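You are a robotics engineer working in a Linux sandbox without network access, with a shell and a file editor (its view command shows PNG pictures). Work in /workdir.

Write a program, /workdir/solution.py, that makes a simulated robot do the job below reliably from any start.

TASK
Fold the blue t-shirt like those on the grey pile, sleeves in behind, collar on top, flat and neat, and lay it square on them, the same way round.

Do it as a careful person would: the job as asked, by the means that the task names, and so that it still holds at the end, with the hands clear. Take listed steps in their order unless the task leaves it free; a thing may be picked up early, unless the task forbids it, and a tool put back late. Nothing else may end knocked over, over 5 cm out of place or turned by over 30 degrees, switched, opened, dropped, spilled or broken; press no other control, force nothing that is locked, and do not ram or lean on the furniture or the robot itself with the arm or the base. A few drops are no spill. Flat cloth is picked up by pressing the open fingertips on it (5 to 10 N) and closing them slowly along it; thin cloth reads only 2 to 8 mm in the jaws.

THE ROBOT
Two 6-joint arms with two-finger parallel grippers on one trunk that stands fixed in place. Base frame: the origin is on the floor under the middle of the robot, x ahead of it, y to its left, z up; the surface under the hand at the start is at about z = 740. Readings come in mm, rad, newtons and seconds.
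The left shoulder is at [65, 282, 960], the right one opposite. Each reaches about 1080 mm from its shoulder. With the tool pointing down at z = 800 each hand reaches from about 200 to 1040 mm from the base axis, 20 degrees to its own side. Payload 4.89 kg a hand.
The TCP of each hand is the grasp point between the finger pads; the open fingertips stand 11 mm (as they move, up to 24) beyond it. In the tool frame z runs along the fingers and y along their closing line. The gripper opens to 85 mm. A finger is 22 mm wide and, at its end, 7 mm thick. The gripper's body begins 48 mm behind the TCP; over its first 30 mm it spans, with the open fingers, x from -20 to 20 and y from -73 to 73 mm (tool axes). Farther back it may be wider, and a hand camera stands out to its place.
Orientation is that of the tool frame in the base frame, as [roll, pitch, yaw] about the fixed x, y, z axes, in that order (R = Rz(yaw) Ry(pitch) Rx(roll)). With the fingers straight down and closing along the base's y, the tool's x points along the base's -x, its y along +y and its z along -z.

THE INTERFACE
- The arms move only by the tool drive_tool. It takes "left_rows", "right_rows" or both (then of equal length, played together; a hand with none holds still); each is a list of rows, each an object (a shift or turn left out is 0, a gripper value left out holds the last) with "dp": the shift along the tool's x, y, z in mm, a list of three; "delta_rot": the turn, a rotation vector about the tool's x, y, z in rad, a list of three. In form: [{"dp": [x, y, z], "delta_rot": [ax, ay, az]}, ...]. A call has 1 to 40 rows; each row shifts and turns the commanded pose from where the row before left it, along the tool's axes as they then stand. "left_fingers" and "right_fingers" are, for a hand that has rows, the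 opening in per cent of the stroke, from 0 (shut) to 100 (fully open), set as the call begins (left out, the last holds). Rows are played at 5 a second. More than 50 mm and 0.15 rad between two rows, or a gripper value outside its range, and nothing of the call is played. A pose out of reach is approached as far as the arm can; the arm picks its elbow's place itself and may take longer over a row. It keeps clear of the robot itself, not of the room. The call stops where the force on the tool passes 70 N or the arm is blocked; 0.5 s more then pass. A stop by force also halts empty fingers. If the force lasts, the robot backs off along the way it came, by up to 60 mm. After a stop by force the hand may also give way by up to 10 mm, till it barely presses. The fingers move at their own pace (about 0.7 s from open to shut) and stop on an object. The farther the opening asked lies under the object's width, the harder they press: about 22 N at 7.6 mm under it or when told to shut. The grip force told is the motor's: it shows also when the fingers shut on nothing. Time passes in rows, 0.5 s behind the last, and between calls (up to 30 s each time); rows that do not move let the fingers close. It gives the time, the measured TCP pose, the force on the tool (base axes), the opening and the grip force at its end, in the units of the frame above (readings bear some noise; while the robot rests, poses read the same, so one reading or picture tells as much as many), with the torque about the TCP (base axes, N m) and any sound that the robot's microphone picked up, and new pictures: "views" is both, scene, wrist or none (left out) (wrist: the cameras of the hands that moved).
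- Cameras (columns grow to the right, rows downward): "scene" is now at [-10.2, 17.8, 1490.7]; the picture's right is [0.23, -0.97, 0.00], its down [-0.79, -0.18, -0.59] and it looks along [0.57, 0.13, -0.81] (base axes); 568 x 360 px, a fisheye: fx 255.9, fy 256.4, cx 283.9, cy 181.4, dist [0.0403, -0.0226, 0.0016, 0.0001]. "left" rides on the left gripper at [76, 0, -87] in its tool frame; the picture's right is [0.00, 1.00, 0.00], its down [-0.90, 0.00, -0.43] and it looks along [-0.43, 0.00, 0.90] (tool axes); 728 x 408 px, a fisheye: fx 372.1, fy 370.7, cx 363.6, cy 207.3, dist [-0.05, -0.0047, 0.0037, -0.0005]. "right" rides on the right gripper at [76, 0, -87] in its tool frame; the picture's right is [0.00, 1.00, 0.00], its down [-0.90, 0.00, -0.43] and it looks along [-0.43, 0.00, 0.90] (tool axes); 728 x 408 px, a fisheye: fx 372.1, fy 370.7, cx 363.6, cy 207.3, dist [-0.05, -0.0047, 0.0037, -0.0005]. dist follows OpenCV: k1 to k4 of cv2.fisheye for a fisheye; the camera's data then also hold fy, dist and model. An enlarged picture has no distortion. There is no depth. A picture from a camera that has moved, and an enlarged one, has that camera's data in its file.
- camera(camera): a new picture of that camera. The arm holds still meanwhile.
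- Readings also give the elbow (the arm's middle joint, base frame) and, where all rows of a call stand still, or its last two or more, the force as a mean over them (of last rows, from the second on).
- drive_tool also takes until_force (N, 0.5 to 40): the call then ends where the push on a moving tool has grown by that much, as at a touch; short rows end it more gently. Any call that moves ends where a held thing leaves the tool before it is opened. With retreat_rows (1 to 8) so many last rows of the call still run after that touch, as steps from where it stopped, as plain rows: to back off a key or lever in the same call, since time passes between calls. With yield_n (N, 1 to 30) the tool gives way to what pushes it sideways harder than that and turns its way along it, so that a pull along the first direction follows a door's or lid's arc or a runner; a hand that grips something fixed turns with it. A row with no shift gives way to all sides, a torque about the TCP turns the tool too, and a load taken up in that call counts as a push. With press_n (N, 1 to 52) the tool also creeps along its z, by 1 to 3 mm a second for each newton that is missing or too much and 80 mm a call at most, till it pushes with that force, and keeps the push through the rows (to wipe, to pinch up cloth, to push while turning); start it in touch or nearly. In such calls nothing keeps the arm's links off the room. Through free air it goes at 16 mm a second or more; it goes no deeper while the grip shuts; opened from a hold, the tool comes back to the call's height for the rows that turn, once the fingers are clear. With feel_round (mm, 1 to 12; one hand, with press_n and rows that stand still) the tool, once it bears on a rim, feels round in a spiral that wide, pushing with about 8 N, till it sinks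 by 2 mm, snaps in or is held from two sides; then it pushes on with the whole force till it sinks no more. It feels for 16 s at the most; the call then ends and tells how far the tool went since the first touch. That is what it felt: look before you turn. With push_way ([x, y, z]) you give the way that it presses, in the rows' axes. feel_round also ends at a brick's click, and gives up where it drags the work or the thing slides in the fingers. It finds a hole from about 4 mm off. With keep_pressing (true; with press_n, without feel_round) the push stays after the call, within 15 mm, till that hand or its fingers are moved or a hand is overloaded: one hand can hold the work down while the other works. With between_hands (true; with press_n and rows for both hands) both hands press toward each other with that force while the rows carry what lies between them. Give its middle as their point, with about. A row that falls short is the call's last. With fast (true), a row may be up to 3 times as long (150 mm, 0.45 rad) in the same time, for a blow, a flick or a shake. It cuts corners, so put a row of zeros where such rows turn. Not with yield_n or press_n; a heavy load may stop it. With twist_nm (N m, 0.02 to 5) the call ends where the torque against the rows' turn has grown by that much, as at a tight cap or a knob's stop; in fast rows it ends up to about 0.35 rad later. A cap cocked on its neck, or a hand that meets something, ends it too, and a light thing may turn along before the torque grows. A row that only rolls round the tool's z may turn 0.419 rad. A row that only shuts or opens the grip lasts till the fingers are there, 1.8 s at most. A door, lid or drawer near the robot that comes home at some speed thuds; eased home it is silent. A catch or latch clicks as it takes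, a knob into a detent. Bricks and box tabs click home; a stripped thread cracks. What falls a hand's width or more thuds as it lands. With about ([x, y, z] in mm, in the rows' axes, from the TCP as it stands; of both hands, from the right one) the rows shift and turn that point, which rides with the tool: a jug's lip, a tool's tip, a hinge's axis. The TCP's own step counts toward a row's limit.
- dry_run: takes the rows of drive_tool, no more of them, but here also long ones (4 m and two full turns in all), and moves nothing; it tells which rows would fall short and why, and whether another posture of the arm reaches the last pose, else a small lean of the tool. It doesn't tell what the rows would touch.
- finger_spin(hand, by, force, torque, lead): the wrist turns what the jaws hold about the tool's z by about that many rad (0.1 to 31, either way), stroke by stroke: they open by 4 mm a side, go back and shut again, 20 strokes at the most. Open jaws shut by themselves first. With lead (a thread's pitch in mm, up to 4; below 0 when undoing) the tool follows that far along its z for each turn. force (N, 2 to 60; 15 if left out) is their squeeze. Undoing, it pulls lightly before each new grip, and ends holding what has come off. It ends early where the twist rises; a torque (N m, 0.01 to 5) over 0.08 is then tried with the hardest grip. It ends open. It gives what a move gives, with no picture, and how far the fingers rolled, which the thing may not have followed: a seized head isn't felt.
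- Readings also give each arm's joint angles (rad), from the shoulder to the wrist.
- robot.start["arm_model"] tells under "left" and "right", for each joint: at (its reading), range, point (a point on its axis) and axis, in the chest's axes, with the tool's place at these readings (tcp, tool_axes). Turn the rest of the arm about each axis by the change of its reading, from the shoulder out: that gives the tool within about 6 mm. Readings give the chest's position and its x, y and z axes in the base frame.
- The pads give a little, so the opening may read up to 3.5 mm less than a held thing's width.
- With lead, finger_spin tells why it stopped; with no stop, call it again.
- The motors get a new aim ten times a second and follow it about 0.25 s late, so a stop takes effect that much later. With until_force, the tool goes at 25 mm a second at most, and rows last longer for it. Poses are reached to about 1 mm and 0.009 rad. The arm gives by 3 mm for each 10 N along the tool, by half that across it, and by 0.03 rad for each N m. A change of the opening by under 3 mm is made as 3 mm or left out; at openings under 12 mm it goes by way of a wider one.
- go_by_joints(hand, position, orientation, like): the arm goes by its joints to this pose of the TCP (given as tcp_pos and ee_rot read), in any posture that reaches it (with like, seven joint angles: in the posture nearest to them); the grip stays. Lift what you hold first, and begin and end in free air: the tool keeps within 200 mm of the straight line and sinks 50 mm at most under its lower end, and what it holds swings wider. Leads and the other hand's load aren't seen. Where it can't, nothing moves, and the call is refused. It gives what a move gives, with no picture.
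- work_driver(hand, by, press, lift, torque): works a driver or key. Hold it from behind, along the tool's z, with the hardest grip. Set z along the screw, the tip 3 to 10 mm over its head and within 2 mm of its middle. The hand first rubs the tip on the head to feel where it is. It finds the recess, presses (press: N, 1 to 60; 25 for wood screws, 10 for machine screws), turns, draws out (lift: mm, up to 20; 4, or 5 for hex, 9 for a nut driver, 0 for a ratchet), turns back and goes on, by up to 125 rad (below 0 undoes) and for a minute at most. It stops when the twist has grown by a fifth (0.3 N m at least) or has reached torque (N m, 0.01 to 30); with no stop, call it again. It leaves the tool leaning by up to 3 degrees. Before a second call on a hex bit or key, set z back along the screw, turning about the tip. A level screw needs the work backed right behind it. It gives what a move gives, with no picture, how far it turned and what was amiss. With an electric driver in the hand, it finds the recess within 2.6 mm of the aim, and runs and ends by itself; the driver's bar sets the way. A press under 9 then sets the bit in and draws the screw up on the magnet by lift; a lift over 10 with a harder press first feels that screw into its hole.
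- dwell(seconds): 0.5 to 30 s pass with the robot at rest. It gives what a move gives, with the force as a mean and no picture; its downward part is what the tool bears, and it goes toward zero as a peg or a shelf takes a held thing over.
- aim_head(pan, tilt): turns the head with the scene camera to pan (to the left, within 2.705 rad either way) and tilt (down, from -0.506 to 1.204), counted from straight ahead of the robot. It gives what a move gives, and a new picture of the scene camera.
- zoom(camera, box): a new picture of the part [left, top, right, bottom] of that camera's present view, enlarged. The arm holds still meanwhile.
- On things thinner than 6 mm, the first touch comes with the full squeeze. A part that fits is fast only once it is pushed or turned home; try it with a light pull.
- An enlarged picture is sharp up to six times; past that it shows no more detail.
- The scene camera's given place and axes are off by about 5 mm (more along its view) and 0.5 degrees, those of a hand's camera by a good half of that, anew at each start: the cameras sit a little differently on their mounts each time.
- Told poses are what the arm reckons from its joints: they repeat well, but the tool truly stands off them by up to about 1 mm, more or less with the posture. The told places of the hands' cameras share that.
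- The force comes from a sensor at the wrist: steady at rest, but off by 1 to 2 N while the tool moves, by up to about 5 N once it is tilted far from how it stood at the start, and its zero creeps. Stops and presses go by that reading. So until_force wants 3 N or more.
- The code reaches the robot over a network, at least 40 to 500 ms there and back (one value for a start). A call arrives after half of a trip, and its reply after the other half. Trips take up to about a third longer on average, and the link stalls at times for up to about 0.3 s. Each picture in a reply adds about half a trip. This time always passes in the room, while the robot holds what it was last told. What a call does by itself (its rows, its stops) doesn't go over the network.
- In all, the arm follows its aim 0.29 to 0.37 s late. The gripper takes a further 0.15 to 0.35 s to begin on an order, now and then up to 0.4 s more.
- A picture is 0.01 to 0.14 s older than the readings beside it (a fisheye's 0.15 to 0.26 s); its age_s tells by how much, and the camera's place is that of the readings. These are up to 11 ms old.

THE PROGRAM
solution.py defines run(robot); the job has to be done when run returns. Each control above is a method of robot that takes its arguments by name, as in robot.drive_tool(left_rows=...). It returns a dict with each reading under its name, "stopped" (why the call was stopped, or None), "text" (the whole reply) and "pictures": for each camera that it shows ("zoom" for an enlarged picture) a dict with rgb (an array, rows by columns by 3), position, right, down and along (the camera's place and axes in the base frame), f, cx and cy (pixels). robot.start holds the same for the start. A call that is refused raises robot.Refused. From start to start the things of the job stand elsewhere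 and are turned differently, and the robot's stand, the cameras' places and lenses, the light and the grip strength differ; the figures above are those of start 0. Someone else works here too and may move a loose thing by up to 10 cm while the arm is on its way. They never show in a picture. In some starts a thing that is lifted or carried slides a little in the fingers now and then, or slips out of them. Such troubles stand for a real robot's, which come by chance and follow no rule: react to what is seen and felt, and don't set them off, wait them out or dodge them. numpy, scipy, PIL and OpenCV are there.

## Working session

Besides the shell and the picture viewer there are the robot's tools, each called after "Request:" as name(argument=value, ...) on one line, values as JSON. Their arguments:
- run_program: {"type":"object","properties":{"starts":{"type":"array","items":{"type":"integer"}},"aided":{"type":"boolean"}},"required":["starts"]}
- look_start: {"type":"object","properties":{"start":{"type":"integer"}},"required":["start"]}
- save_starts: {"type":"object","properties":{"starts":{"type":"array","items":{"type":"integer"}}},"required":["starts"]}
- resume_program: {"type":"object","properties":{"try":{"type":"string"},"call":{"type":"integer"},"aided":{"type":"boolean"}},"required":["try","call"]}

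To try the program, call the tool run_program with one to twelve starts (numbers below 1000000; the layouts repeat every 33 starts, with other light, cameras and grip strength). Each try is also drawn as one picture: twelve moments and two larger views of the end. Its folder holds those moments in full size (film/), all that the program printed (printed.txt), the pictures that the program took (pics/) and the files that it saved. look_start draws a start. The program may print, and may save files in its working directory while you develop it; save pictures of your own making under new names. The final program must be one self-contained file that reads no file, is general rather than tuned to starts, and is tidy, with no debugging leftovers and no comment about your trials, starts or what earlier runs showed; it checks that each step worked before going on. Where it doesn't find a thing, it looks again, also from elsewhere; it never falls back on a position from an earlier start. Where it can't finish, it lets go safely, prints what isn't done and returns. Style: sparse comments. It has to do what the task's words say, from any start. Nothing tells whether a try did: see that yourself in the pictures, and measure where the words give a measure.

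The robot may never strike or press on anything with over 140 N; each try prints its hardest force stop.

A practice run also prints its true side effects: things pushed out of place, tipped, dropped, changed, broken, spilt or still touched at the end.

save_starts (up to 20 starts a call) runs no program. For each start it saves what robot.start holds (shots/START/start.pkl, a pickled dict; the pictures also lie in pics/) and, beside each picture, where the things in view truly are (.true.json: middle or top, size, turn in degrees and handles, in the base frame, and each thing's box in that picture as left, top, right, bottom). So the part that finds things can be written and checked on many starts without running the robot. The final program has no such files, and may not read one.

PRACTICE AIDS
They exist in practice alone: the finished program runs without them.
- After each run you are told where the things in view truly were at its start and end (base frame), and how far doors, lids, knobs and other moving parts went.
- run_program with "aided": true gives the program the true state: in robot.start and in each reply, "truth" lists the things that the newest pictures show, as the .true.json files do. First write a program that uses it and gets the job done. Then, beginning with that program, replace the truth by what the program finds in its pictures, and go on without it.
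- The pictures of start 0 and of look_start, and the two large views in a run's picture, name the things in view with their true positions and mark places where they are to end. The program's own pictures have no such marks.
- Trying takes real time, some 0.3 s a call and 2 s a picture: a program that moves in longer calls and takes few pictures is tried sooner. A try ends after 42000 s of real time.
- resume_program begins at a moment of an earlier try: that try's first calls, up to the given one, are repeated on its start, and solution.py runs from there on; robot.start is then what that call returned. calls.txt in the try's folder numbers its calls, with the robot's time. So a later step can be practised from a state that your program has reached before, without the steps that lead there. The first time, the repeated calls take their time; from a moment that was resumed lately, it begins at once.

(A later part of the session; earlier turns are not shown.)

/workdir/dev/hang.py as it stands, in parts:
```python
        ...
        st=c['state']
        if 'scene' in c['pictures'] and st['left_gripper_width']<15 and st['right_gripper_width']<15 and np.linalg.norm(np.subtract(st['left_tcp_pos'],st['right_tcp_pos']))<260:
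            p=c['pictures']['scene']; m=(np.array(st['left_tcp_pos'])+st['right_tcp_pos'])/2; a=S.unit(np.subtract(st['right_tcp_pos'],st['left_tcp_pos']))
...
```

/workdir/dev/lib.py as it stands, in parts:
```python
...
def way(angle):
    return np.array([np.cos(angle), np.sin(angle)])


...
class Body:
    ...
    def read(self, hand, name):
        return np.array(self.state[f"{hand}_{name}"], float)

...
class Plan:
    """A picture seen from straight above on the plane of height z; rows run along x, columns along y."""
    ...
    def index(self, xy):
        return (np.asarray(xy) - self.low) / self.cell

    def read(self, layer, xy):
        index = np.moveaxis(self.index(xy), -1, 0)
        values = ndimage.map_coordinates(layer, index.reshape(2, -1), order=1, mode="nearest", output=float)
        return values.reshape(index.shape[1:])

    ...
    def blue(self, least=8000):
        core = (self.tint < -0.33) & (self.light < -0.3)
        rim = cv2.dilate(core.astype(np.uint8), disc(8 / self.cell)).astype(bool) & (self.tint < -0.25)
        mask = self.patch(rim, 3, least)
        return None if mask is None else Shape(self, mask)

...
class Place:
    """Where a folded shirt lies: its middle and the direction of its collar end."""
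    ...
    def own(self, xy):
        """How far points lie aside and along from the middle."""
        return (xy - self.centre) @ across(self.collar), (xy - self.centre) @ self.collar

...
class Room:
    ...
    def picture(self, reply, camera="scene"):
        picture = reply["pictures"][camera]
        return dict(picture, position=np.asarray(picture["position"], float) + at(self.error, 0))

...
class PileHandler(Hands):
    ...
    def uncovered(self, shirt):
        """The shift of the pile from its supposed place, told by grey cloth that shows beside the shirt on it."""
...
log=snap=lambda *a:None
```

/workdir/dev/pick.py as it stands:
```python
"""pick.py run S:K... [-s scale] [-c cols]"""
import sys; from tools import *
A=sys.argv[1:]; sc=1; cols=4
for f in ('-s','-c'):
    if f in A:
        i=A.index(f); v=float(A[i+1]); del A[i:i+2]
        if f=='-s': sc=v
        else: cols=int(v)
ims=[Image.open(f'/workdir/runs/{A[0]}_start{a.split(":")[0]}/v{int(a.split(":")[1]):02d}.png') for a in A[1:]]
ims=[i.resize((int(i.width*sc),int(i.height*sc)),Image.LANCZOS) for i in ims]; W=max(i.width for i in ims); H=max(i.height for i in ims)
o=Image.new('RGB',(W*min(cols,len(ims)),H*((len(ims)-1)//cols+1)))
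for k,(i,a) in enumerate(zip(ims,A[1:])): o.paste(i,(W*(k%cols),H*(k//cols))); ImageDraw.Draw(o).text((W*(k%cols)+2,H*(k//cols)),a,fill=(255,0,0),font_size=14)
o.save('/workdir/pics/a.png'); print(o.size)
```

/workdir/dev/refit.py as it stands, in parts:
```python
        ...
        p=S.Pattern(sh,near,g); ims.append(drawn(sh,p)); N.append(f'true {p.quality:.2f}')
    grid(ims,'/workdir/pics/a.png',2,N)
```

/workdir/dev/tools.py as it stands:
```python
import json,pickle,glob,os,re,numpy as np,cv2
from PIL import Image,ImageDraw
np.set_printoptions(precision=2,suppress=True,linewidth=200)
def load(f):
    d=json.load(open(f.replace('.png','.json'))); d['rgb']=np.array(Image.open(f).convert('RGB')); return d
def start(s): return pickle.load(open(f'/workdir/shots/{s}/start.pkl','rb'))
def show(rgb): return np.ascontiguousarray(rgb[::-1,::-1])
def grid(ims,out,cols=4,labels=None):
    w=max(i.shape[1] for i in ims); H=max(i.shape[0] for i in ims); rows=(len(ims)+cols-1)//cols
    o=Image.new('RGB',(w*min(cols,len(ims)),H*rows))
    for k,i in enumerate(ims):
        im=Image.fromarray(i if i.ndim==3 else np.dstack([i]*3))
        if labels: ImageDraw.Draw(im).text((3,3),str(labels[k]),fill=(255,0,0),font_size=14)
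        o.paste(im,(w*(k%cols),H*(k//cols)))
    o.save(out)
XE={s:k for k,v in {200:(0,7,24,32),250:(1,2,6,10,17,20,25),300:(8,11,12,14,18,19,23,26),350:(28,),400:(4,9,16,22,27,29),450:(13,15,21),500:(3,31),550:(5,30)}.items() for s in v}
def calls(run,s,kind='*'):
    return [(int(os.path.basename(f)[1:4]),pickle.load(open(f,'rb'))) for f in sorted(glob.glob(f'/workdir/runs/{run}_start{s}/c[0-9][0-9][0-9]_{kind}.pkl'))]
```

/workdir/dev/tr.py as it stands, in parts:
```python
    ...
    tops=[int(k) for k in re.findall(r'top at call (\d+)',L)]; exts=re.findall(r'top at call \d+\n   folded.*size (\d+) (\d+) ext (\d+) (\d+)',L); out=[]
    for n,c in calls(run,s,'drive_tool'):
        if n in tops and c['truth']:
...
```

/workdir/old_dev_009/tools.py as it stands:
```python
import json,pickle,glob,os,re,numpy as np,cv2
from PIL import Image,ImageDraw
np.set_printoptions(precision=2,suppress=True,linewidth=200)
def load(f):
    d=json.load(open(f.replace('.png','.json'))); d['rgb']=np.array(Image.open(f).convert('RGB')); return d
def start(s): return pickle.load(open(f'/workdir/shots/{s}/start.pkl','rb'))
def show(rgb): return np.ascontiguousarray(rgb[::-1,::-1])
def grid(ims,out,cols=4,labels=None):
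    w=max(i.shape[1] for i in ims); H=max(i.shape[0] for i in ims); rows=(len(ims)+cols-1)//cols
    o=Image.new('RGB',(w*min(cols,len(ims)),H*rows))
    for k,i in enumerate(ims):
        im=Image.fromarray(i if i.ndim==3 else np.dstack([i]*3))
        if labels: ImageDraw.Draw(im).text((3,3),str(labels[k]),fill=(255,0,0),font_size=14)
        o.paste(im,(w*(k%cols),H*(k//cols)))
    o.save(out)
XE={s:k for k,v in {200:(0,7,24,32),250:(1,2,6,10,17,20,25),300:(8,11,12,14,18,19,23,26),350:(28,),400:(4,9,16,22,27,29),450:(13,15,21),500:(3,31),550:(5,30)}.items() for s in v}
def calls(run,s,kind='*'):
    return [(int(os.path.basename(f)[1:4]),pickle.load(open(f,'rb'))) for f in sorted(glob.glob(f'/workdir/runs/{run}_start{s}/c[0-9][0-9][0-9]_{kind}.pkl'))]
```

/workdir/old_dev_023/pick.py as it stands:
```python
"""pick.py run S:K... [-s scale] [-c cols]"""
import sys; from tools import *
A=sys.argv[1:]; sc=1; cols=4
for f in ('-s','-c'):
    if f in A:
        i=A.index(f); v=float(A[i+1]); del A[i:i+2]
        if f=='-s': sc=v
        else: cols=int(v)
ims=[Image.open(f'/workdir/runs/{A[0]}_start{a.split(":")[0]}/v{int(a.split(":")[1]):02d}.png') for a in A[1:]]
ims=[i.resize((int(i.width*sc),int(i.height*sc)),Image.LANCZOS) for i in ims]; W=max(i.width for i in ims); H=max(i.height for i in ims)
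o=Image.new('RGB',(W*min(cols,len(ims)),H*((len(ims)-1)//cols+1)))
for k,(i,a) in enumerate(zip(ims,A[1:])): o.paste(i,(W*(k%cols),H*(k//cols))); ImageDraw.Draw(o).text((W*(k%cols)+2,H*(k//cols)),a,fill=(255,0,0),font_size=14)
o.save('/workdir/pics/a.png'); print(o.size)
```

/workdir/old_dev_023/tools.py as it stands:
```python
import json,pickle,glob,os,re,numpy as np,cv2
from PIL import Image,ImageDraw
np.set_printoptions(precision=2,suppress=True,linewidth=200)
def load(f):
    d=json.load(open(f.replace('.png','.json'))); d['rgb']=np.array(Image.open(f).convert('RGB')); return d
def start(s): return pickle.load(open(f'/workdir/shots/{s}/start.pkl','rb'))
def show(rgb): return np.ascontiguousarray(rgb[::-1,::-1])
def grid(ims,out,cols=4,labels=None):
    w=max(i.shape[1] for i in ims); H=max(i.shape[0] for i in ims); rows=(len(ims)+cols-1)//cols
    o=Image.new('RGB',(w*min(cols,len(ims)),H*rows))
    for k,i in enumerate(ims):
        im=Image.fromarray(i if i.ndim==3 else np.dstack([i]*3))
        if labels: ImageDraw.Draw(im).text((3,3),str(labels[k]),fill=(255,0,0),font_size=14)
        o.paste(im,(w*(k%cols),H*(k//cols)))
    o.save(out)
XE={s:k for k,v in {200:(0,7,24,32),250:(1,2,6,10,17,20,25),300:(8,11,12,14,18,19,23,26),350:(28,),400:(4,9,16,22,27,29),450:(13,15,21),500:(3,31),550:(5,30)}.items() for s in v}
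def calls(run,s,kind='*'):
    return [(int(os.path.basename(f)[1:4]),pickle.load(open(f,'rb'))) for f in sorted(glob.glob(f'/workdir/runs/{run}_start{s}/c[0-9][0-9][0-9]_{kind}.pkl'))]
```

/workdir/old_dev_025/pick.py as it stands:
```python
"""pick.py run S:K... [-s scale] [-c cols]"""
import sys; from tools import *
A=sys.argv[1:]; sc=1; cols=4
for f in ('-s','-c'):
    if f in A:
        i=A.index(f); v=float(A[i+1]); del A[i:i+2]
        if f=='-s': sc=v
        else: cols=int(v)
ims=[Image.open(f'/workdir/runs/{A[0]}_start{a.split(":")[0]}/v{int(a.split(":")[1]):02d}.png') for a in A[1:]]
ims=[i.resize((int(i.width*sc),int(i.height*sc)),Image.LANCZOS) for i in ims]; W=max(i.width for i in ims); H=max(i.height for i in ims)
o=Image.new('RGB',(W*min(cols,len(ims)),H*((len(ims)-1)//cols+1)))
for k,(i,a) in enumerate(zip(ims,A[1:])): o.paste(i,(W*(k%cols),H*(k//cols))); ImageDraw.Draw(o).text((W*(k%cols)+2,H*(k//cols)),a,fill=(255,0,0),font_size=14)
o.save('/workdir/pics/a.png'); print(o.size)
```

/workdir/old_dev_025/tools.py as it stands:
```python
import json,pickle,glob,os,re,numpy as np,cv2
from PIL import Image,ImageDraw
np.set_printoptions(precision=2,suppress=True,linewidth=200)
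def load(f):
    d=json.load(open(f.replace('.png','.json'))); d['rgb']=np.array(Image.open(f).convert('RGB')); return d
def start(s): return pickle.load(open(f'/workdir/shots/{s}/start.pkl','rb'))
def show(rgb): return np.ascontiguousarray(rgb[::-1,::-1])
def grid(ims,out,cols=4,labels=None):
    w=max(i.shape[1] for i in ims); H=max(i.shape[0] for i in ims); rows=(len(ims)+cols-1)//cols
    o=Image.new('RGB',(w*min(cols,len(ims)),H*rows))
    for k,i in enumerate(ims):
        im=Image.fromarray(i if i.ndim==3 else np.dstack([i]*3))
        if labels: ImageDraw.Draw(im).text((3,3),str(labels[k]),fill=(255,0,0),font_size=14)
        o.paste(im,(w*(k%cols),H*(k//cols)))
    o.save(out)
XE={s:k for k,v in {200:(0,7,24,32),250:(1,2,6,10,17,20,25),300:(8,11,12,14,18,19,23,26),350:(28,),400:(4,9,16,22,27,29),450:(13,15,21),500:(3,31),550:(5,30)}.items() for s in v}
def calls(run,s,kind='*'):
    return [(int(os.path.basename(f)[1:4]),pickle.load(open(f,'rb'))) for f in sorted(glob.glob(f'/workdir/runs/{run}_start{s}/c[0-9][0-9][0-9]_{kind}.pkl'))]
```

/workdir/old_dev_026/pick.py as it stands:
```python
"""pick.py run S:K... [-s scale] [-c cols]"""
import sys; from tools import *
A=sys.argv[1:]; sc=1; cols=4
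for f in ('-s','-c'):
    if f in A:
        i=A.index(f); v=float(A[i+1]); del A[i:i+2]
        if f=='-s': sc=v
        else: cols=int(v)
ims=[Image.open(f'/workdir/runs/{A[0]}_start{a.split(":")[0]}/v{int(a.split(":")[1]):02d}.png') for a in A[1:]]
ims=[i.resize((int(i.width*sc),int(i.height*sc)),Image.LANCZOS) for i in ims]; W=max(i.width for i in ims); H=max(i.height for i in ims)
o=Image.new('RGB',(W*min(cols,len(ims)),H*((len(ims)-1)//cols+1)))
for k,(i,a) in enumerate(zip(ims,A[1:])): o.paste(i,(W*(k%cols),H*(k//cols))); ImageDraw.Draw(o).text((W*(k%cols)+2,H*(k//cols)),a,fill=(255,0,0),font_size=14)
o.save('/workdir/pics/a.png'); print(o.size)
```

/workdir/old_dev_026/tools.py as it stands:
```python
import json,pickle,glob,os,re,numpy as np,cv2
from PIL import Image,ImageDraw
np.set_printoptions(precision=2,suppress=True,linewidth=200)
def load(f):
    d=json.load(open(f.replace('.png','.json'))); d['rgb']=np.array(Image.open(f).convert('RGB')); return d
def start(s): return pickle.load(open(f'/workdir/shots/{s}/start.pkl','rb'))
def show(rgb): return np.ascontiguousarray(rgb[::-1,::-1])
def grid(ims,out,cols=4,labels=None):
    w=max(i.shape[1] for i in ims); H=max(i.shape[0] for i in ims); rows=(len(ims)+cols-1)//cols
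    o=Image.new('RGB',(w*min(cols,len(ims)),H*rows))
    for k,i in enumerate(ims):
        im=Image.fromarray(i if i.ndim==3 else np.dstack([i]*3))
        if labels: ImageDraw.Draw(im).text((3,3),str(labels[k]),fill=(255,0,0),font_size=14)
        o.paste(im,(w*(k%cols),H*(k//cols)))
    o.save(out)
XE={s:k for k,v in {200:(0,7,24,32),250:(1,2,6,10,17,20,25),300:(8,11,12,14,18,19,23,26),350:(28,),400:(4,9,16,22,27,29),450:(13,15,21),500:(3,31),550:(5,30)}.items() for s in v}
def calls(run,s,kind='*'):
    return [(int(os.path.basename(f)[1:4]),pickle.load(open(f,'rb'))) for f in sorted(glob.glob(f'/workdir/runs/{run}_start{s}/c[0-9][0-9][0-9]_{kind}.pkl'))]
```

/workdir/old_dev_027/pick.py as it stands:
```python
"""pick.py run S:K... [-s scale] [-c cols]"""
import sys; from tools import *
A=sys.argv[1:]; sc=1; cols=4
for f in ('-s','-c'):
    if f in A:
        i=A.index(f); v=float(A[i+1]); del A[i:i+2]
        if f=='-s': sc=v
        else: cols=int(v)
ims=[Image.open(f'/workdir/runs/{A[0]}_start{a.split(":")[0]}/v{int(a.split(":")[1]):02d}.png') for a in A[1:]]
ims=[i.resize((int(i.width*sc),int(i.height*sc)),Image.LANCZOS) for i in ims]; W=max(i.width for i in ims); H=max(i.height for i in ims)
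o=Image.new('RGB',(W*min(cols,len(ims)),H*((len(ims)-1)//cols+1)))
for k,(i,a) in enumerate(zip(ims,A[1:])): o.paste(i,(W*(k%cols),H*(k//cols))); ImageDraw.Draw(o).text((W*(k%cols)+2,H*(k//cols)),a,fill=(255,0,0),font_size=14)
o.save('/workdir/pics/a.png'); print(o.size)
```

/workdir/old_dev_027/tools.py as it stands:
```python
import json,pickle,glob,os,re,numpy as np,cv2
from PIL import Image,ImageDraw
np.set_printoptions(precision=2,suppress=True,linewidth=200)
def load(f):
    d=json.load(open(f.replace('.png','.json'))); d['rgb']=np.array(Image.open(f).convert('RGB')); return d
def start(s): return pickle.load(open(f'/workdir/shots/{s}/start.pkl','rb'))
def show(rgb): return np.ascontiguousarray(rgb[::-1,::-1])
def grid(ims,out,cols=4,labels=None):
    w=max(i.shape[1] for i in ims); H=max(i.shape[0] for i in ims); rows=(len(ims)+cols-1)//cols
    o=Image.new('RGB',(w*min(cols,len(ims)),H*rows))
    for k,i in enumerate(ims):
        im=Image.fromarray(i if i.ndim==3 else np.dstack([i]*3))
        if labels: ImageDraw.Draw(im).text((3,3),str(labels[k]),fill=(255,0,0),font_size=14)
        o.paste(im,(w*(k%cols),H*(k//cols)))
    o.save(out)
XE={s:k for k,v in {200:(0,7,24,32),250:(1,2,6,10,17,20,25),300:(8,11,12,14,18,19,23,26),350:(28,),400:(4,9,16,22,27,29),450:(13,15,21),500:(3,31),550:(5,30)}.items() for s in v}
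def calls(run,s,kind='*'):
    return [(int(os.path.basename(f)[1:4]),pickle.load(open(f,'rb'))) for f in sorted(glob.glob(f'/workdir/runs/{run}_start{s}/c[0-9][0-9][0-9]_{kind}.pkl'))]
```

```bash
cd /workdir/dev && grep -n "AGAIN" -B6 ../runs/027_start97/log.txt | grep "views': 'wrist\|AGAIN\|reg\|tip" | cut -c1-60 | tr '\n' ';' ; python - <<'E'
from tools import *; import lib as S
C=dict(calls('027','97','drive_tool'))
print(sorted(C)[:40])
ims=[]
for n in (44,58):
    p=C[n]['pictures']['right']; ims.append(p['rgb']); xy=np.array(C[n]['state']['right_tcp_pos'][:2])
    pl=S.Plan(p,xy-400,xy+400,743.,part=0.56); im=pl.rgb.copy(); im[~pl.seen]//=3; sh=pl.blue(400)
    if sh is not None:
        for q in sh.points: im[tuple(pl.index(q).astype(int))]=(0,255,0)
    im[198:203,198:203]=(255,0,0); ims.append(show(im))
grid(ims,'/workdir/pics/a.png',2)
E
```

```text
164-#44 drive_tool {'left_rows': 8, 'right_rows': 8, 'views';168-   reg [-14.93  -0.18] 219 0.79;169:AGAIN the shirt is not where it was seen;214:AGAIN the shirt slipped from the fingers;230-#58 drive_tool {'left_rows': 8, 'right_rows': 8, 'views';234-   reg [1.96 1.2 ] 216 0.82;235:AGAIN the shirt is not where it was seen;422-#103 drive_tool {'left_rows': 8, 'right_rows': 8, 'views;426-   reg [-29.84  13.47] 83 0.81;427:AGAIN the shirt is not where it was seen;472:AGAIN the shirt slipped from the fingers;488-#117 drive_tool {'left_rows': 8, 'right_rows': 8, 'views;492-   reg [-29.04  20.61] 100 0.81;493:AGAIN the shirt is not where it was seen;521:AGAIN the shirt slipped from the fingers;[5, 11, 12, 14, 21, 23, 30, 32, 41, 44, 45, 48, 55, 58, 59, 61, 68, 70, 77, 79, 88, 91, 100, 103, 104, 107, 114, 117, 118, 120, 126, 128, 135, 137, 144, 146, 155, 157, 164, 166]
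```

View /workdir/pics/a.png

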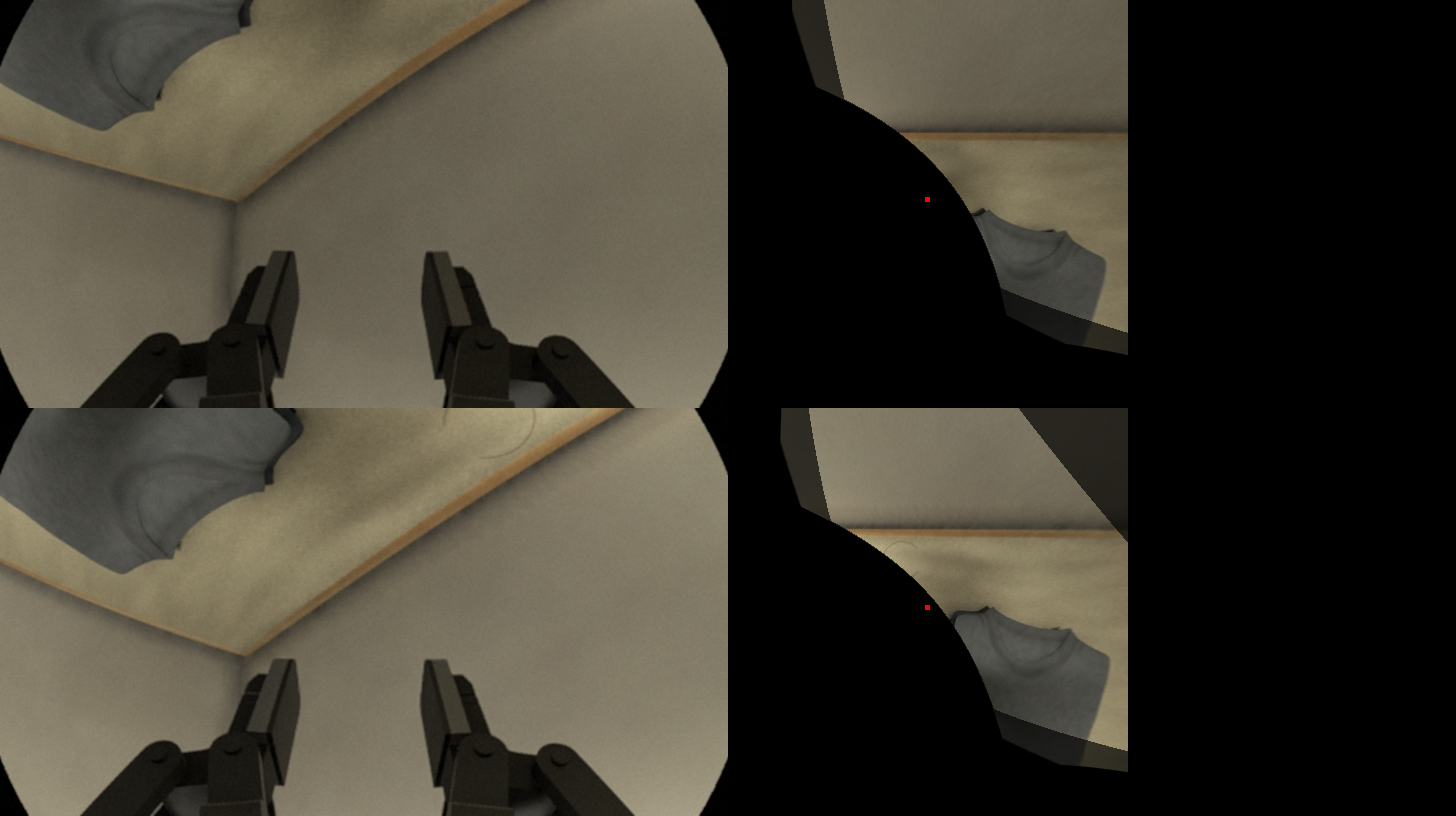

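```bash
cd /workdir/dev && for a in 79:9 79:27 79:28 79:29 79:30 72:22 72:23 91:8 91:9 91:12 94:11 94:12 98:9 67:7 97:22 67:24; do s=${a%:*}; k=${a#*:}; echo "$a $(awk "/SNAP $k fit/{f=1} f&&/seam|widths/{print} f&&/side|tuck|tip/{exit}" ../runs/027_start$s/log.txt | tr -s ' ' | tr '\n' ' ' | sed 's/widths//g')"; done; python pick.py 027 79:9 79:27 79:28 79:29 79:30 72:22 72:23 91:8 91:9 91:12 94:11 94:12 98:9 67:7 97:22 67:24 -s 0.8 -c 4
```

```text
79:9  seam 1.76   1 [135 135 135 133 132 136 136 134 133 135 139 140 142 144 149 151] False   -1 [265 321 373 375 351 329 310 254 253 255 255 258 262 266 270 270] True 
79:27  seam 2.12   1 [289 313 0 0 0 308 303 255 255 254 252 252 249 247 242 228] True   -1 [153 147 146 144 140 137 135 133 132 131 132 135 137 141 150 162] False 
79:28  seam 1.87   1 [132 135 137 139 142 142 145 150 153 155 159 164 168 170 176 179] False   -1 [270 326 370 371 342 314 297 246 246 247 248 248 249 248 247 247] True 
79:29  seam 2.57   1 [286 309 0 0 0 309 304 251 250 250 248 248 248 247 247 246] True   -1 [153 151 150 152 152 151 149 147 147 148 150 151 152 153 153 154] False 
79:30 
72:22  seam 1.35   1 [283 348 366 363 341 319 298 247 247 248 248 248 248 247 246 246] True   -1 [140 139 135 126 124 123 122 122 122 121 122 121 121 121 122 122] False 
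72:23  seam 2.09   1 [154 153 150 147 146 145 145 142 141 142 141 142 142 145 149 152] False   -1 [271 289 0 0 0 305 305 251 250 249 249 249 248 249 249 248] True 
91:8  seam 2.08   1 [289 308 0 0 320 318 250 247 247 246 245 250 249 243 236 231] True   -1 [134 134 131 127 123 117 109 103 97 93 91 89 88 86 87 88] False 
91:9  seam 1.43   1 [130 127 126 120 118 114 114 114 114 114 113 113 114 116 118 119] False   -1 [263 331 361 362 338 312 294 251 248 248 266 267 259 253 249 227] False 
91:12 
94:11  seam 2.07   1 [129 129 128 123 122 118 116 116 114 113 110 106 103 102 100 98] False   -1 [269 326 360 360 334 311 293 244 244 246 249 250 251 259 261 261] True 
94:12 
98:9  seam 1.72   1 [106 105 106 105 105 106 105 103 102 99 94 93 92 93 93 90] False   -1 [279 335 365 361 331 309 287 249 249 248 248 246 239 231 229 225] True 
67:7  seam 2.27   1 [130 128 120 120 119 117 111 110 109 113 115 116 116 118 120 122] False   -1 [276 303 0 0 0 310 302 247 242 261 285 302 312 320 306 254] False 
97:22  seam 2.13   1 [264 329 377 384 359 323 298 224 219 214 210 205 198 187 171 104] False   -1 [128 132 132 132 133 137 139 143 146 151 156 160 163 164 164 162] False 
67:24  seam 1.59   1 [129 129 129 129 127 127 127 125 122 124 127 129 132 135 135 133] False   -1 [126 123 121 123 123 125 127 128 129 130 130 130 129 129 131 132] False 
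(1356, 1048)
```

View /workdir/pics/a.png

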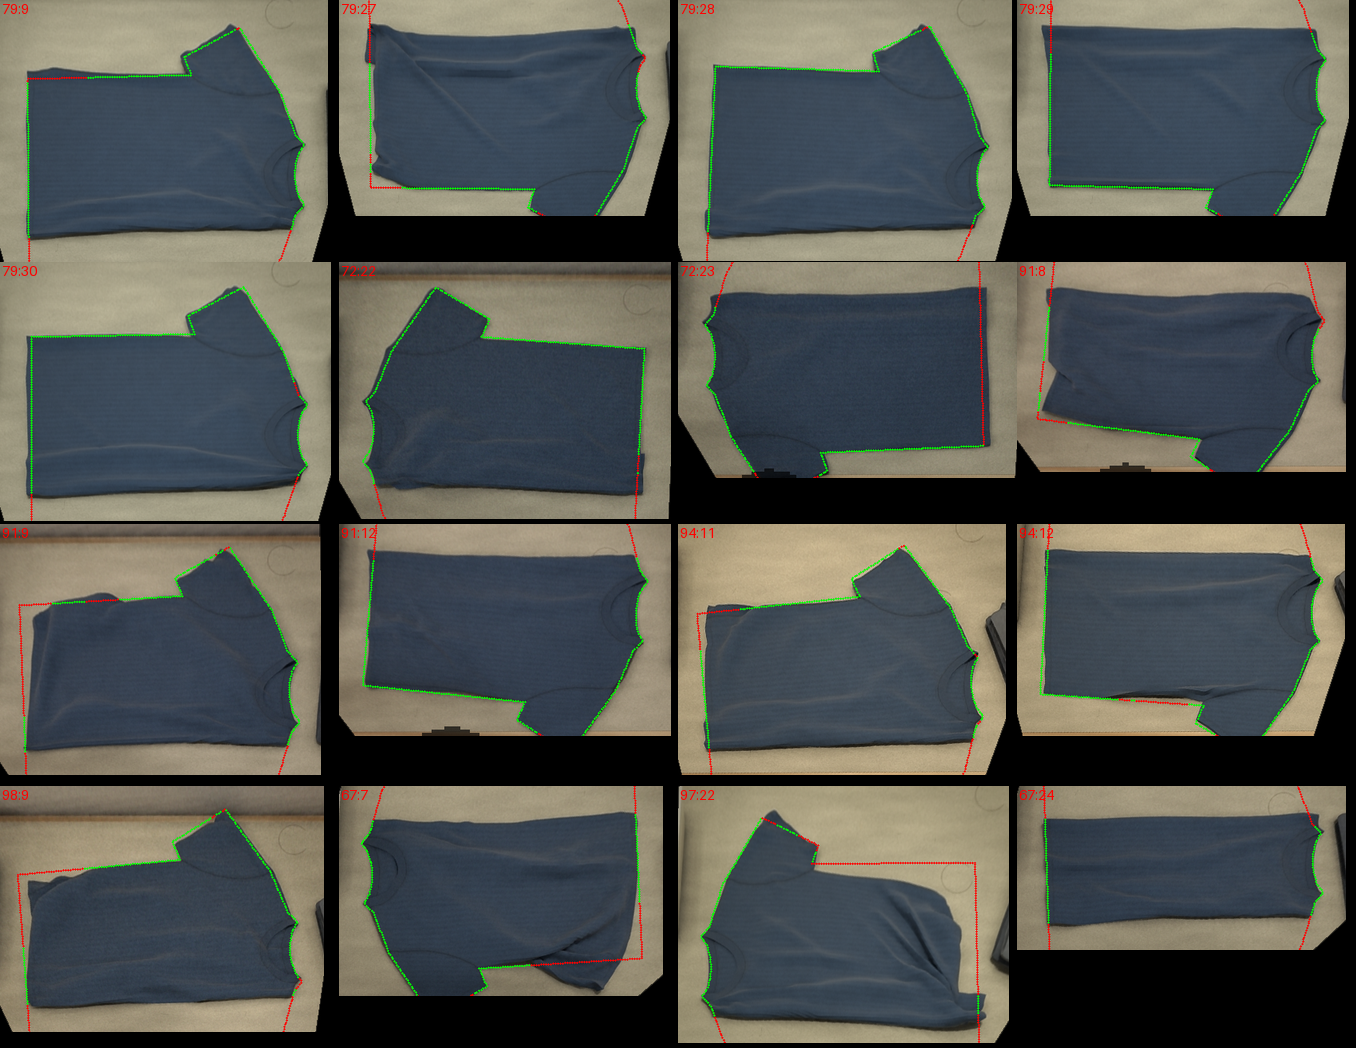

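```bash
cd /workdir/dev && cat > ff.py <<'E'
import sys,re,glob,numpy as np
R=[]
for run in sys.argv[1:]:
  for d in sorted(glob.glob(f'/workdir/runs/{run}_start*')):
    last=None; out=[]; prev=''
    for l in open(d+'/log.txt'):
        m=re.match(r'   side (\S+) flip (\S+) top (\S+) going (\S+) (.*)',l)
        if m: kind='1' if '212.0' not in l else 'S'; cand=(kind,int(m[1]),float(m[4]),prev)
        if l.startswith('   lay ') and 'cand' in dir() and cand: last=cand
        if l.startswith('AGAIN'): last=None
        m=re.match(r'   widths (\S+) \[(.*?)\]',l)
        if m and last and last[0]=='1' and int(m[1])==last[1]:
            w=np.array(m[2].split(),float)+2-6*last[2]; e=np.array([w[:2].mean()-129,w[7:9].mean()-131.5,w[-2:].mean()-134]); out.append(f"{last[3]}{'+' if last[2]>0 else '-'}({e[0]:.0f} {e[1]:.0f} {e[2]:.0f})"); R.append((last[2],last[3]=='1',*e))
        if l.startswith('   merit'): prev=last[0] if last else 'D'
        if l.startswith('   tuck') or l.startswith('   tip'): cand=None; last=None if l.startswith('   tuck') else last
    print(run,d.split('start')[1],*out)
R=np.array(R); ok=np.abs(R[:,2:]).max(1)<60
for g in (1,-1):
  for p in (0,1):
    k=ok&(R[:,0]==g)&(R[:,1]==p); print(g,p,k.sum(),R[k,2:].mean(0).round(),R[k,2:].std(0).round())
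E
python ff.py 027
```

```text
027 67 S+(-4 -26 -17) S+(2 -10 -4) S-(13 5 16)
027 69 S+(10 -2 -17) S-(8 4 8)
027 70 S+(-4 -14 0) S-(4 -10 -2)
027 71 S+(-1 0 4) S-(8 4 0)
027 72 S+(3 -14 -8) S-(18 -2 -4) 1+(20 6 12) 1-(5 16 13)
027 79 S-(14 10 24) 1+(12 -2 -4) S+(17 -3 18) 1-(12 28 52) 1+(19 12 16)
027 84 S-(0 -16 -21)
027 91 S+(1 -36 -50) 1-(8 -10 -8) S+(-116 -130 -138) S-(10 4 2)
027 94 S-(8 -8 -27) S-(-5 -4 8)
027 96 S+(16 4 -4) S+(-7 -24 8)
027 97 D-(9 21 37) S+(-5 -4 14)
027 98 S-(-16 -21 -34) 1+(2 -18 -12) S-(-3 -3 2)
1 0 11 [  3. -12.  -5.] [ 8. 12. 18.]
1 1 4 [14. -1.  3.] [ 7. 11. 12.]
-1 0 13 [ 5. -1.  1.] [ 9. 11. 19.]
-1 1 3 [ 8. 11. 19.] [ 3. 16. 24.]
```

```bash
cd /workdir && for s in 72 98; do grep -B14 "AGAIN something" runs/027_start$s/log.txt | grep -v "^    T" | cut -c1-200 | tail -24; done; grep -B22 "AGAIN the fingertips" runs/027_start67/log.txt | grep -v "^    T" | cut -c1-170; cd dev;  python pick.py 027 72:14 72:15 72:16 98:16 98:17 67:19 -c 6
```

```text
SNAP 14 fit error [ -7.15 -12.37]
   merit 0.3 area 113
#129 drive_tool {'right_rows': 7, 'views': 'wrist', 'right_fingers': 49.41, 'fast': True} real 2/6453 clock 325.5
    right [399.9, -595.3, 975.2] F [0.8, 0.0, -0.4] w 42.0 g 0.1
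   tip [-31.64  60.39]
#130 drive_tool {'right_rows': 2, 'fast': True} real 1/6454 clock 326.8
    right [370.5, -532.4, 849.8] F [0.7, -0.3, -1.4] w 42.0 g 0.0
#131 drive_tool {'right_rows': 4, 'until_force': 15} real 47/6502 clock 329.9
    right [371.5, -532.6, 805.3] F [1.1, 0.4, 4.9] w 42.0 g 0.9
    ! stopped in row 3 (right hand): the force on the tool changed by as much as was asked; the commanded pose now lies on the row's line, as far along as the tool got
AGAIN something is in the fingers' way
--
   expected None [ 739.79 -415.71] -2.9226377606967375
SNAP 15 fit error [ -7.15 -12.37]
   merit 0.3 area 113
#134 drive_tool {'right_rows': 8, 'views': 'wrist', 'right_fingers': 49.41, 'fast': True} real 2/6559 clock 336.9
    right [392.0, -580.8, 972.4] F [0.7, -0.6, -0.5] w 42.0 g 0.1
   tip [-21.84  54.1 ]
#135 drive_tool {'right_rows': 2, 'fast': True} real 1/6560 clock 338.4
    right [375.8, -522.7, 851.3] F [0.3, 0.0, -1.1] w 42.0 g 0.0
#136 drive_tool {'right_rows': 4, 'until_force': 15} real 50/6610 clock 341.4
    right [377.4, -523.1, 808.7] F [-0.4, 0.7, 4.5] w 41.2 g 0.9
    ! stopped in row 3 (right hand): the force on the tool changed by as much as was asked; the commanded pose now lies on the row's line, as far along as the tool got
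AGAIN something is in the fingers' way
   expected None [ 767.24 -428.15] -2.8979733197593784
SNAP 16 fit error [  7.33 -13.31]
   merit 0.35 area 120
#159 drive_tool {'right_rows': 7, 'views': 'wrist', 'right_fingers': 49.41, 'fast': True} real 2/7104 clock 413.0
    right [455.0, -651.4, 973.3] F [0.0, 0.1, 0.5] w 42.0 g 0.0
   tip [-64.75  37.74]
#160 drive_tool {'right_rows': 2, 'fast': True} real 1/7105 clock 414.4
    right [390.1, -615.2, 850.1] F [0.4, 0.3, 1.3] w 42.0 g 0.1
#161 drive_tool {'right_rows': 4, 'until_force': 15} real 54/7159 clock 417.7
    right [392.3, -616.8, 803.9] F [1.0, 0.6, 6.1] w 42.3 g 1.1
    ! stopped in row 3 (right hand): the force on the tool changed by as much as was asked; the commanded pose now lies on the row's line, as far along as the tool got
AGAIN something is in the fingers' way
   tip [-0.69 -6.65]
   tip [-0.88 -0.56]
#182 drive_tool {'left_rows': 13, 'right_rows': 13, 'fast': True} real 3/8291 clock 475.6
    left [440.1, 258.7, 848.1] F [0.3, 0.9, 1.4] w 42.0 g 0.1
    right [442.6, -491.3, 845.5] F [-0.3, -0.3, 0.0] w 41.7 g 0.2
#183 drive_tool {'left_rows': 4, 'right_rows': 4, 'until_force': 15} real 24/8315 clock 479.5
    left [440.5, 258.5, 770.0] F [0.3, 1.7, 0.9] w 42.0 g 0.1
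    right [442.3, -492.0, 767.3] F [0.1, -0.4, 0.0] w 41.7 g 0.0
#184 drive_tool {'left_rows': 3, 'right_rows': 3, 'press_n': 9.0} real 28/8344 clock 480.9
    left [440.6, 257.5, 766.9] F [0.4, 1.1, 1.2] w 42.0 g 0.1
    right [442.8, -492.1, 763.1] F [0.3, -0.7, 6.0] w 42.3 g 2.7
#185 drive_tool {'left_rows': 3, 'right_rows': 3, 'press_n': 9.0} real 26/8369 clock 482.3
    left [440.9, 256.3, 764.7] F [-0.2, 0.9, 4.7] w 42.3 g 0.9
    right [442.8, -492.0, 763.2] F [0.0, -1.0, 2.6] w 42.0 g 0.9
#186 drive_tool {'left_rows': 3, 'right_rows': 3, 'press_n': 9.0} real 28/8397 clock 483.7
    left [441.4, 256.1, 764.5] F [-3.1, 3.2, 11.8] w 42.3 g 1.5
    right [442.7, -492.0, 763.2] F [1.1, 0.5, 3.0] w 42.0 g 1.0
AGAIN the fingertips do not bear on the cloth
(2748, 276)
```

View /workdir/pics/a.png

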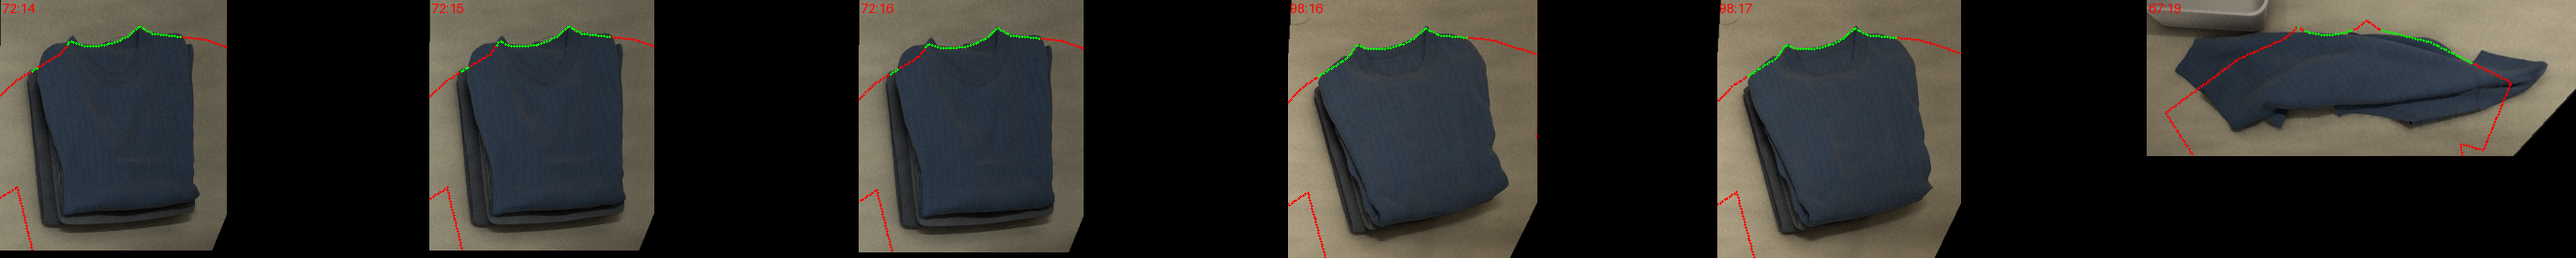

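```bash
cd /workdir/dev && cat > cal2.py <<'E'
import sys,re; from tools import *; import lib as S
rows=[]
for s in sys.argv[2:]:
    run=sys.argv[1]; d=f'/workdir/runs/{run}_start{s}'; L=open(d+'/log.txt').read()
    on=[(int(m[1]),m[2]) for m in re.finditer(r'top at call (\d+)\n   folded.*\n   uncovered.*\nPLACED edges (.*)',L)]; last=None
    for n,c in calls(run,s,'drive_tool'):
        if not c['truth']: continue
        ps=[t for t in c['truth'] if 'folded' in t['name']]
        if ps: last=(n,ps)
        if n in dict(on):
            b=[t for t in c['truth'] if 'blue' in t['name']][0]; p=max(last[1],key=lambda t:t['centre'][2])
            pl=S.Place(np.array(p['centre'][:2]),S.way(np.radians(p['yaw']+90))); A,B=pl.own(np.array(b['corners'])[:,:2]); k=np.argsort(B)
            print(s,n,last[0],p['size'],'fold corners',*np.c_[A,B][k[:2]][np.argsort(A[k[:2]])].round().astype(int),'collar corners',*np.c_[A,B][k[2:]][np.argsort(A[k[2:]])].round().astype(int),'neck',np.round(pl.own(np.array(b['neck'][:2]))),dict(on)[n])
print(last[1])
E
python cal2.py 027 97 71 67 69 70 72 79 84 91 94 96 98
```

```text
97 267 267 [286.0, 372.0, 20.0] fold corners [-125 -156] [ 138 -149] collar corners [-147  156] [156 151] neck [ -7. 180.] [ 11.  24.   7. -10.] ang -1.3
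71 141 141 [286.0, 372.0, 20.0] fold corners [-110 -158] [ 144 -141] collar corners [-144  168] [147 179] neck [  5. 190.] [  9.   5.  11. -17.] ang -1.1
71 298 298 [286.0, 372.0, 20.0] fold corners [-122 -165] [ 123 -167] collar corners [-165  153] [147 173] neck [ 14. 187.] [ 6. 17.  8. -9.] ang -0.9
67 127 127 [286.0, 372.0, 20.0] fold corners [-128 -134] [ 134 -162] collar corners [-128  166] [174 150] neck [ 19. 182.] [ 30.  19.   9. -16.] ang 2.8
67 289 289 [286.0, 372.0, 20.0] fold corners [-123 -158] [ 132 -153] collar corners [-132  163] [158 168] neck [ 15. 184.] [ 16.   2.   5. -12.] ang 2.8
69 123 123 [286.0, 372.0, 20.0] fold corners [-133 -173] [ 129 -163] collar corners [-155  158] [134 164] neck [-22. 185.] [  7.  16.   8. -10.] ang -0.3
69 239 239 [286.0, 372.0, 20.0] fold corners [-122 -159] [ 132 -160] collar corners [-155  161] [149 169] neck [ 18. 183.] [ 13.   9.  10. -14.] ang 0.9
70 124 124 [286.0, 372.0, 20.0] fold corners [-134 -160] [ 129 -161] collar corners [-154  167] [137 167] neck [ 18. 179.] [  1.  12.  11. -15.] ang -0.4
70 277 277 [286.0, 372.0, 20.0] fold corners [-127 -155] [ 125 -166] collar corners [-141  172] [153 153] neck [  2. 182.] [  7.   6.   8. -12.] ang 0.7
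72 114 114 [286.0, 372.0, 20.0] fold corners [-125 -154] [ 136 -161] collar corners [-129  158] [151 144] neck [ 24. 170.] [ 16.   4.   2. -15.] ang -0.9
72 265 265 [286.0, 372.0, 20.0] fold corners [-127 -158] [ 132 -158] collar corners [-154  156] [147 148] neck [ -6. 178.] [  9.  18.   1. -15.] ang -1.7
79 142 142 [286.0, 372.0, 20.0] fold corners [-115 -156] [ 135 -158] collar corners [-156  152] [160 154] neck [ 14. 175.] [ 19.  15.  12. -13.] ang 1.6
84 242 242 [286.0, 372.0, 20.0] fold corners [-118 -167] [ 127 -157] collar corners [-165  153] [137 173] neck [-16. 186.] [ -4.  10.  14. -13.] ang -1.3
91 270 270 [286.0, 372.0, 20.0] fold corners [-125 -158] [ 132 -166] collar corners [-159  153] [165 165] neck [ -4. 188.] [ 22.   9.  12. -15.] ang 1.4
94 300 300 [286.0, 372.0, 20.0] fold corners [-125 -159] [ 119 -169] collar corners [-163  173] [160 161] neck [ 16. 192.] [ 13.  20.  14. -17.] ang 0.6
96 218 218 [286.0, 372.0, 20.0] fold corners [-127 -155] [ 129 -141] collar corners [-170  153] [151 159] neck [ 16. 182.] [  4.  28.  10. -13.] ang -2.5
98 144 144 [286.0, 372.0, 20.0] fold corners [-130 -172] [ 122 -181] collar corners [-157  149] [164 142] neck [  1. 179.] [20. 27.  8.  2.] ang 2.4
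98 275 275 [286.0, 372.0, 20.0] fold corners [-132 -170] [ 134 -167] collar corners [-138  163] [162 156] neck [ 19. 181.] [ 24.  13.  16. -10.] ang 2.3
[{'name': 'folded work t-shirt', 'centre': [529.0, -294.0, 769.0], 'size': [286.0, 372.0, 20.0], 'yaw': -78.0, 'tilt': 0, 'foot_top_z': [760.0, 779.0]}, {'name': 'folded work t-shirt', 'centre': [541.0, -274.0, 749.0], 'size': [286.0, 372.0, 20.0], 'yaw': -77.0, 'tilt': 0, 'foot_top_z': [736.0, 762.0]}]
```

```bash
cd /workdir/dev && cat moved.py; python moved.py 027 2>&1 | tail -20; for a in 79:6 71:18 94:15; do s=${a%:*}; k=${a#*:}; echo $a; awk "/SNAP $k fit/{f=1} f{print} f&&/AGAIN/{exit}" ../runs/027_start$s/log.txt | grep -v "widths\|zoom" | cut -c1-180; done
```

```text
from tools import *
import ast
for d in sorted(glob.glob('/workdir/runs/0*_start*')):
    if not os.path.exists(d+'/log.txt'): continue
    L=open(d+'/log.txt').read()
    pushes=[]; n=0; low={}; T={}
    for l in L.split('\n'):
        if l.startswith('#'): n=int(l[1:].split()[0])
        if l.startswith('   push'): pushes.append(n)
        m=re.match(r'    (left|right) (\[.*?\]) F .* w (\S+)',l)
        if m: low[n]=min(low.get(n,9999),eval(m[2])[2])
        if l.startswith('    T '): T[n]=np.array(ast.literal_eval(l[6:l.index(' neck')]))[:,:2]
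    first=min([k for k in low if low[k]<830],default=0)
    ks=[k for k in sorted(T) if k<first]
    if len(ks)>1 and np.abs(T[ks[-1]]-T[ks[0]]).max()>15: print(d[14:],'shirt moved before touch',(T[ks[-1]]-T[ks[0]]).mean(0))
    last=None
    if d[14:17] in ('010','023','025'):
      for f in sorted(glob.glob(d+'/c[0-9]*.pkl')):
        k=int(os.path.basename(f)[1:4]); t=pickle.load(open(f,'rb')).get('truth') or []
        p=[x for x in t if 'folded' in x['name'] and x['centre'][2]>760]
        if p:
            c=np.array(p[0]['centre'][:2])
            if last and np.linalg.norm(c-last[1])>8 and not any(last[0]-1<=q<k for q in pushes): print(d[14:],'pile',last[0],k,c-last[1])
            last=(k,c)
010_start9 pile 58 70 [-3.  8.]
023_start9 shirt moved before touch [  -4.5  -120.75]
025_start36 pile 104 122 [-10.  -5.]
025_start36 pile 122 137 [38.  8.]
025_start36 pile 141 148 [-10.  -2.]
79:6
SNAP 6 fit error [-8.89 -6.26]
   merit 0.46 area 234
   seam 2.21
   side -1 flip False top right going 1.0 [[62.0, 150.0], [668.0, 212.0]]
   lay 1.0 -16 [972.19 365.72] [ 910.19 -240.31] back 590 lean 0.0 0.0 0.0 0.0 0.0 0.0 0.2 0.0
#56 drive_tool {'left_rows': 7, 'right_rows': 7, 'views': 'wrist', 'right_fingers': 49.41, 'left_fingers': 49.41, 'fast': True} real 4/3273 clock 141.5
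    left [1027.3, 308.2, 970.6] F [0.1, -1.0, -0.1] w 42.5 g 0.0
    right [945.9, -199.6, 972.0] F [0.5, 0.0, 0.4] w 42.5 g 0.1
    T [[1044, 258, 771], [652, 137, 742], [432, -117, 741], [827, -70, 752]] neck [796, -234, 742] open 0.65 top 780.0
   reg [-14.09   3.8 ] 54 0.72
AGAIN the shirt is not where it was seen
71:18
SNAP 18 fit error [-1.9  -2.96]
   merit 0.25 area 264
#191 drive_tool {'left_rows': 7, 'views': 'wrist', 'left_fingers': 49.41, 'fast': True} real 3/7978 clock 505.6
    left [1013.8, 280.5, 969.5] F [1.0, 0.0, 0.4] w 42.3 g 0.0
    T [[532, 173, 720], [531, -297, 724], [1039, -420, 746], [1022, 283, 741]] neck [915, -69, 742] open 0.76 top 769.0
AGAIN the shirt is not where it was seen
94:15
SNAP 15 fit error [3.8  4.16]
   merit 0.21 area 153
#150 drive_tool {'left_rows': 7, 'views': 'wrist', 'left_fingers': 49.41, 'fast': True} real 2/7153 clock 359.0
    left [628.8, -115.5, 971.8] F [0.0, -0.3, 0.1] w 42.0 g 0.1
    T [[702, 294, 742], [863, 319, 748], [621, -136, 746], [649, -179, 741]] neck [873, -383, 751] open 0.45 top 779.0
   tip None
AGAIN the shirt is not where it was seen
```

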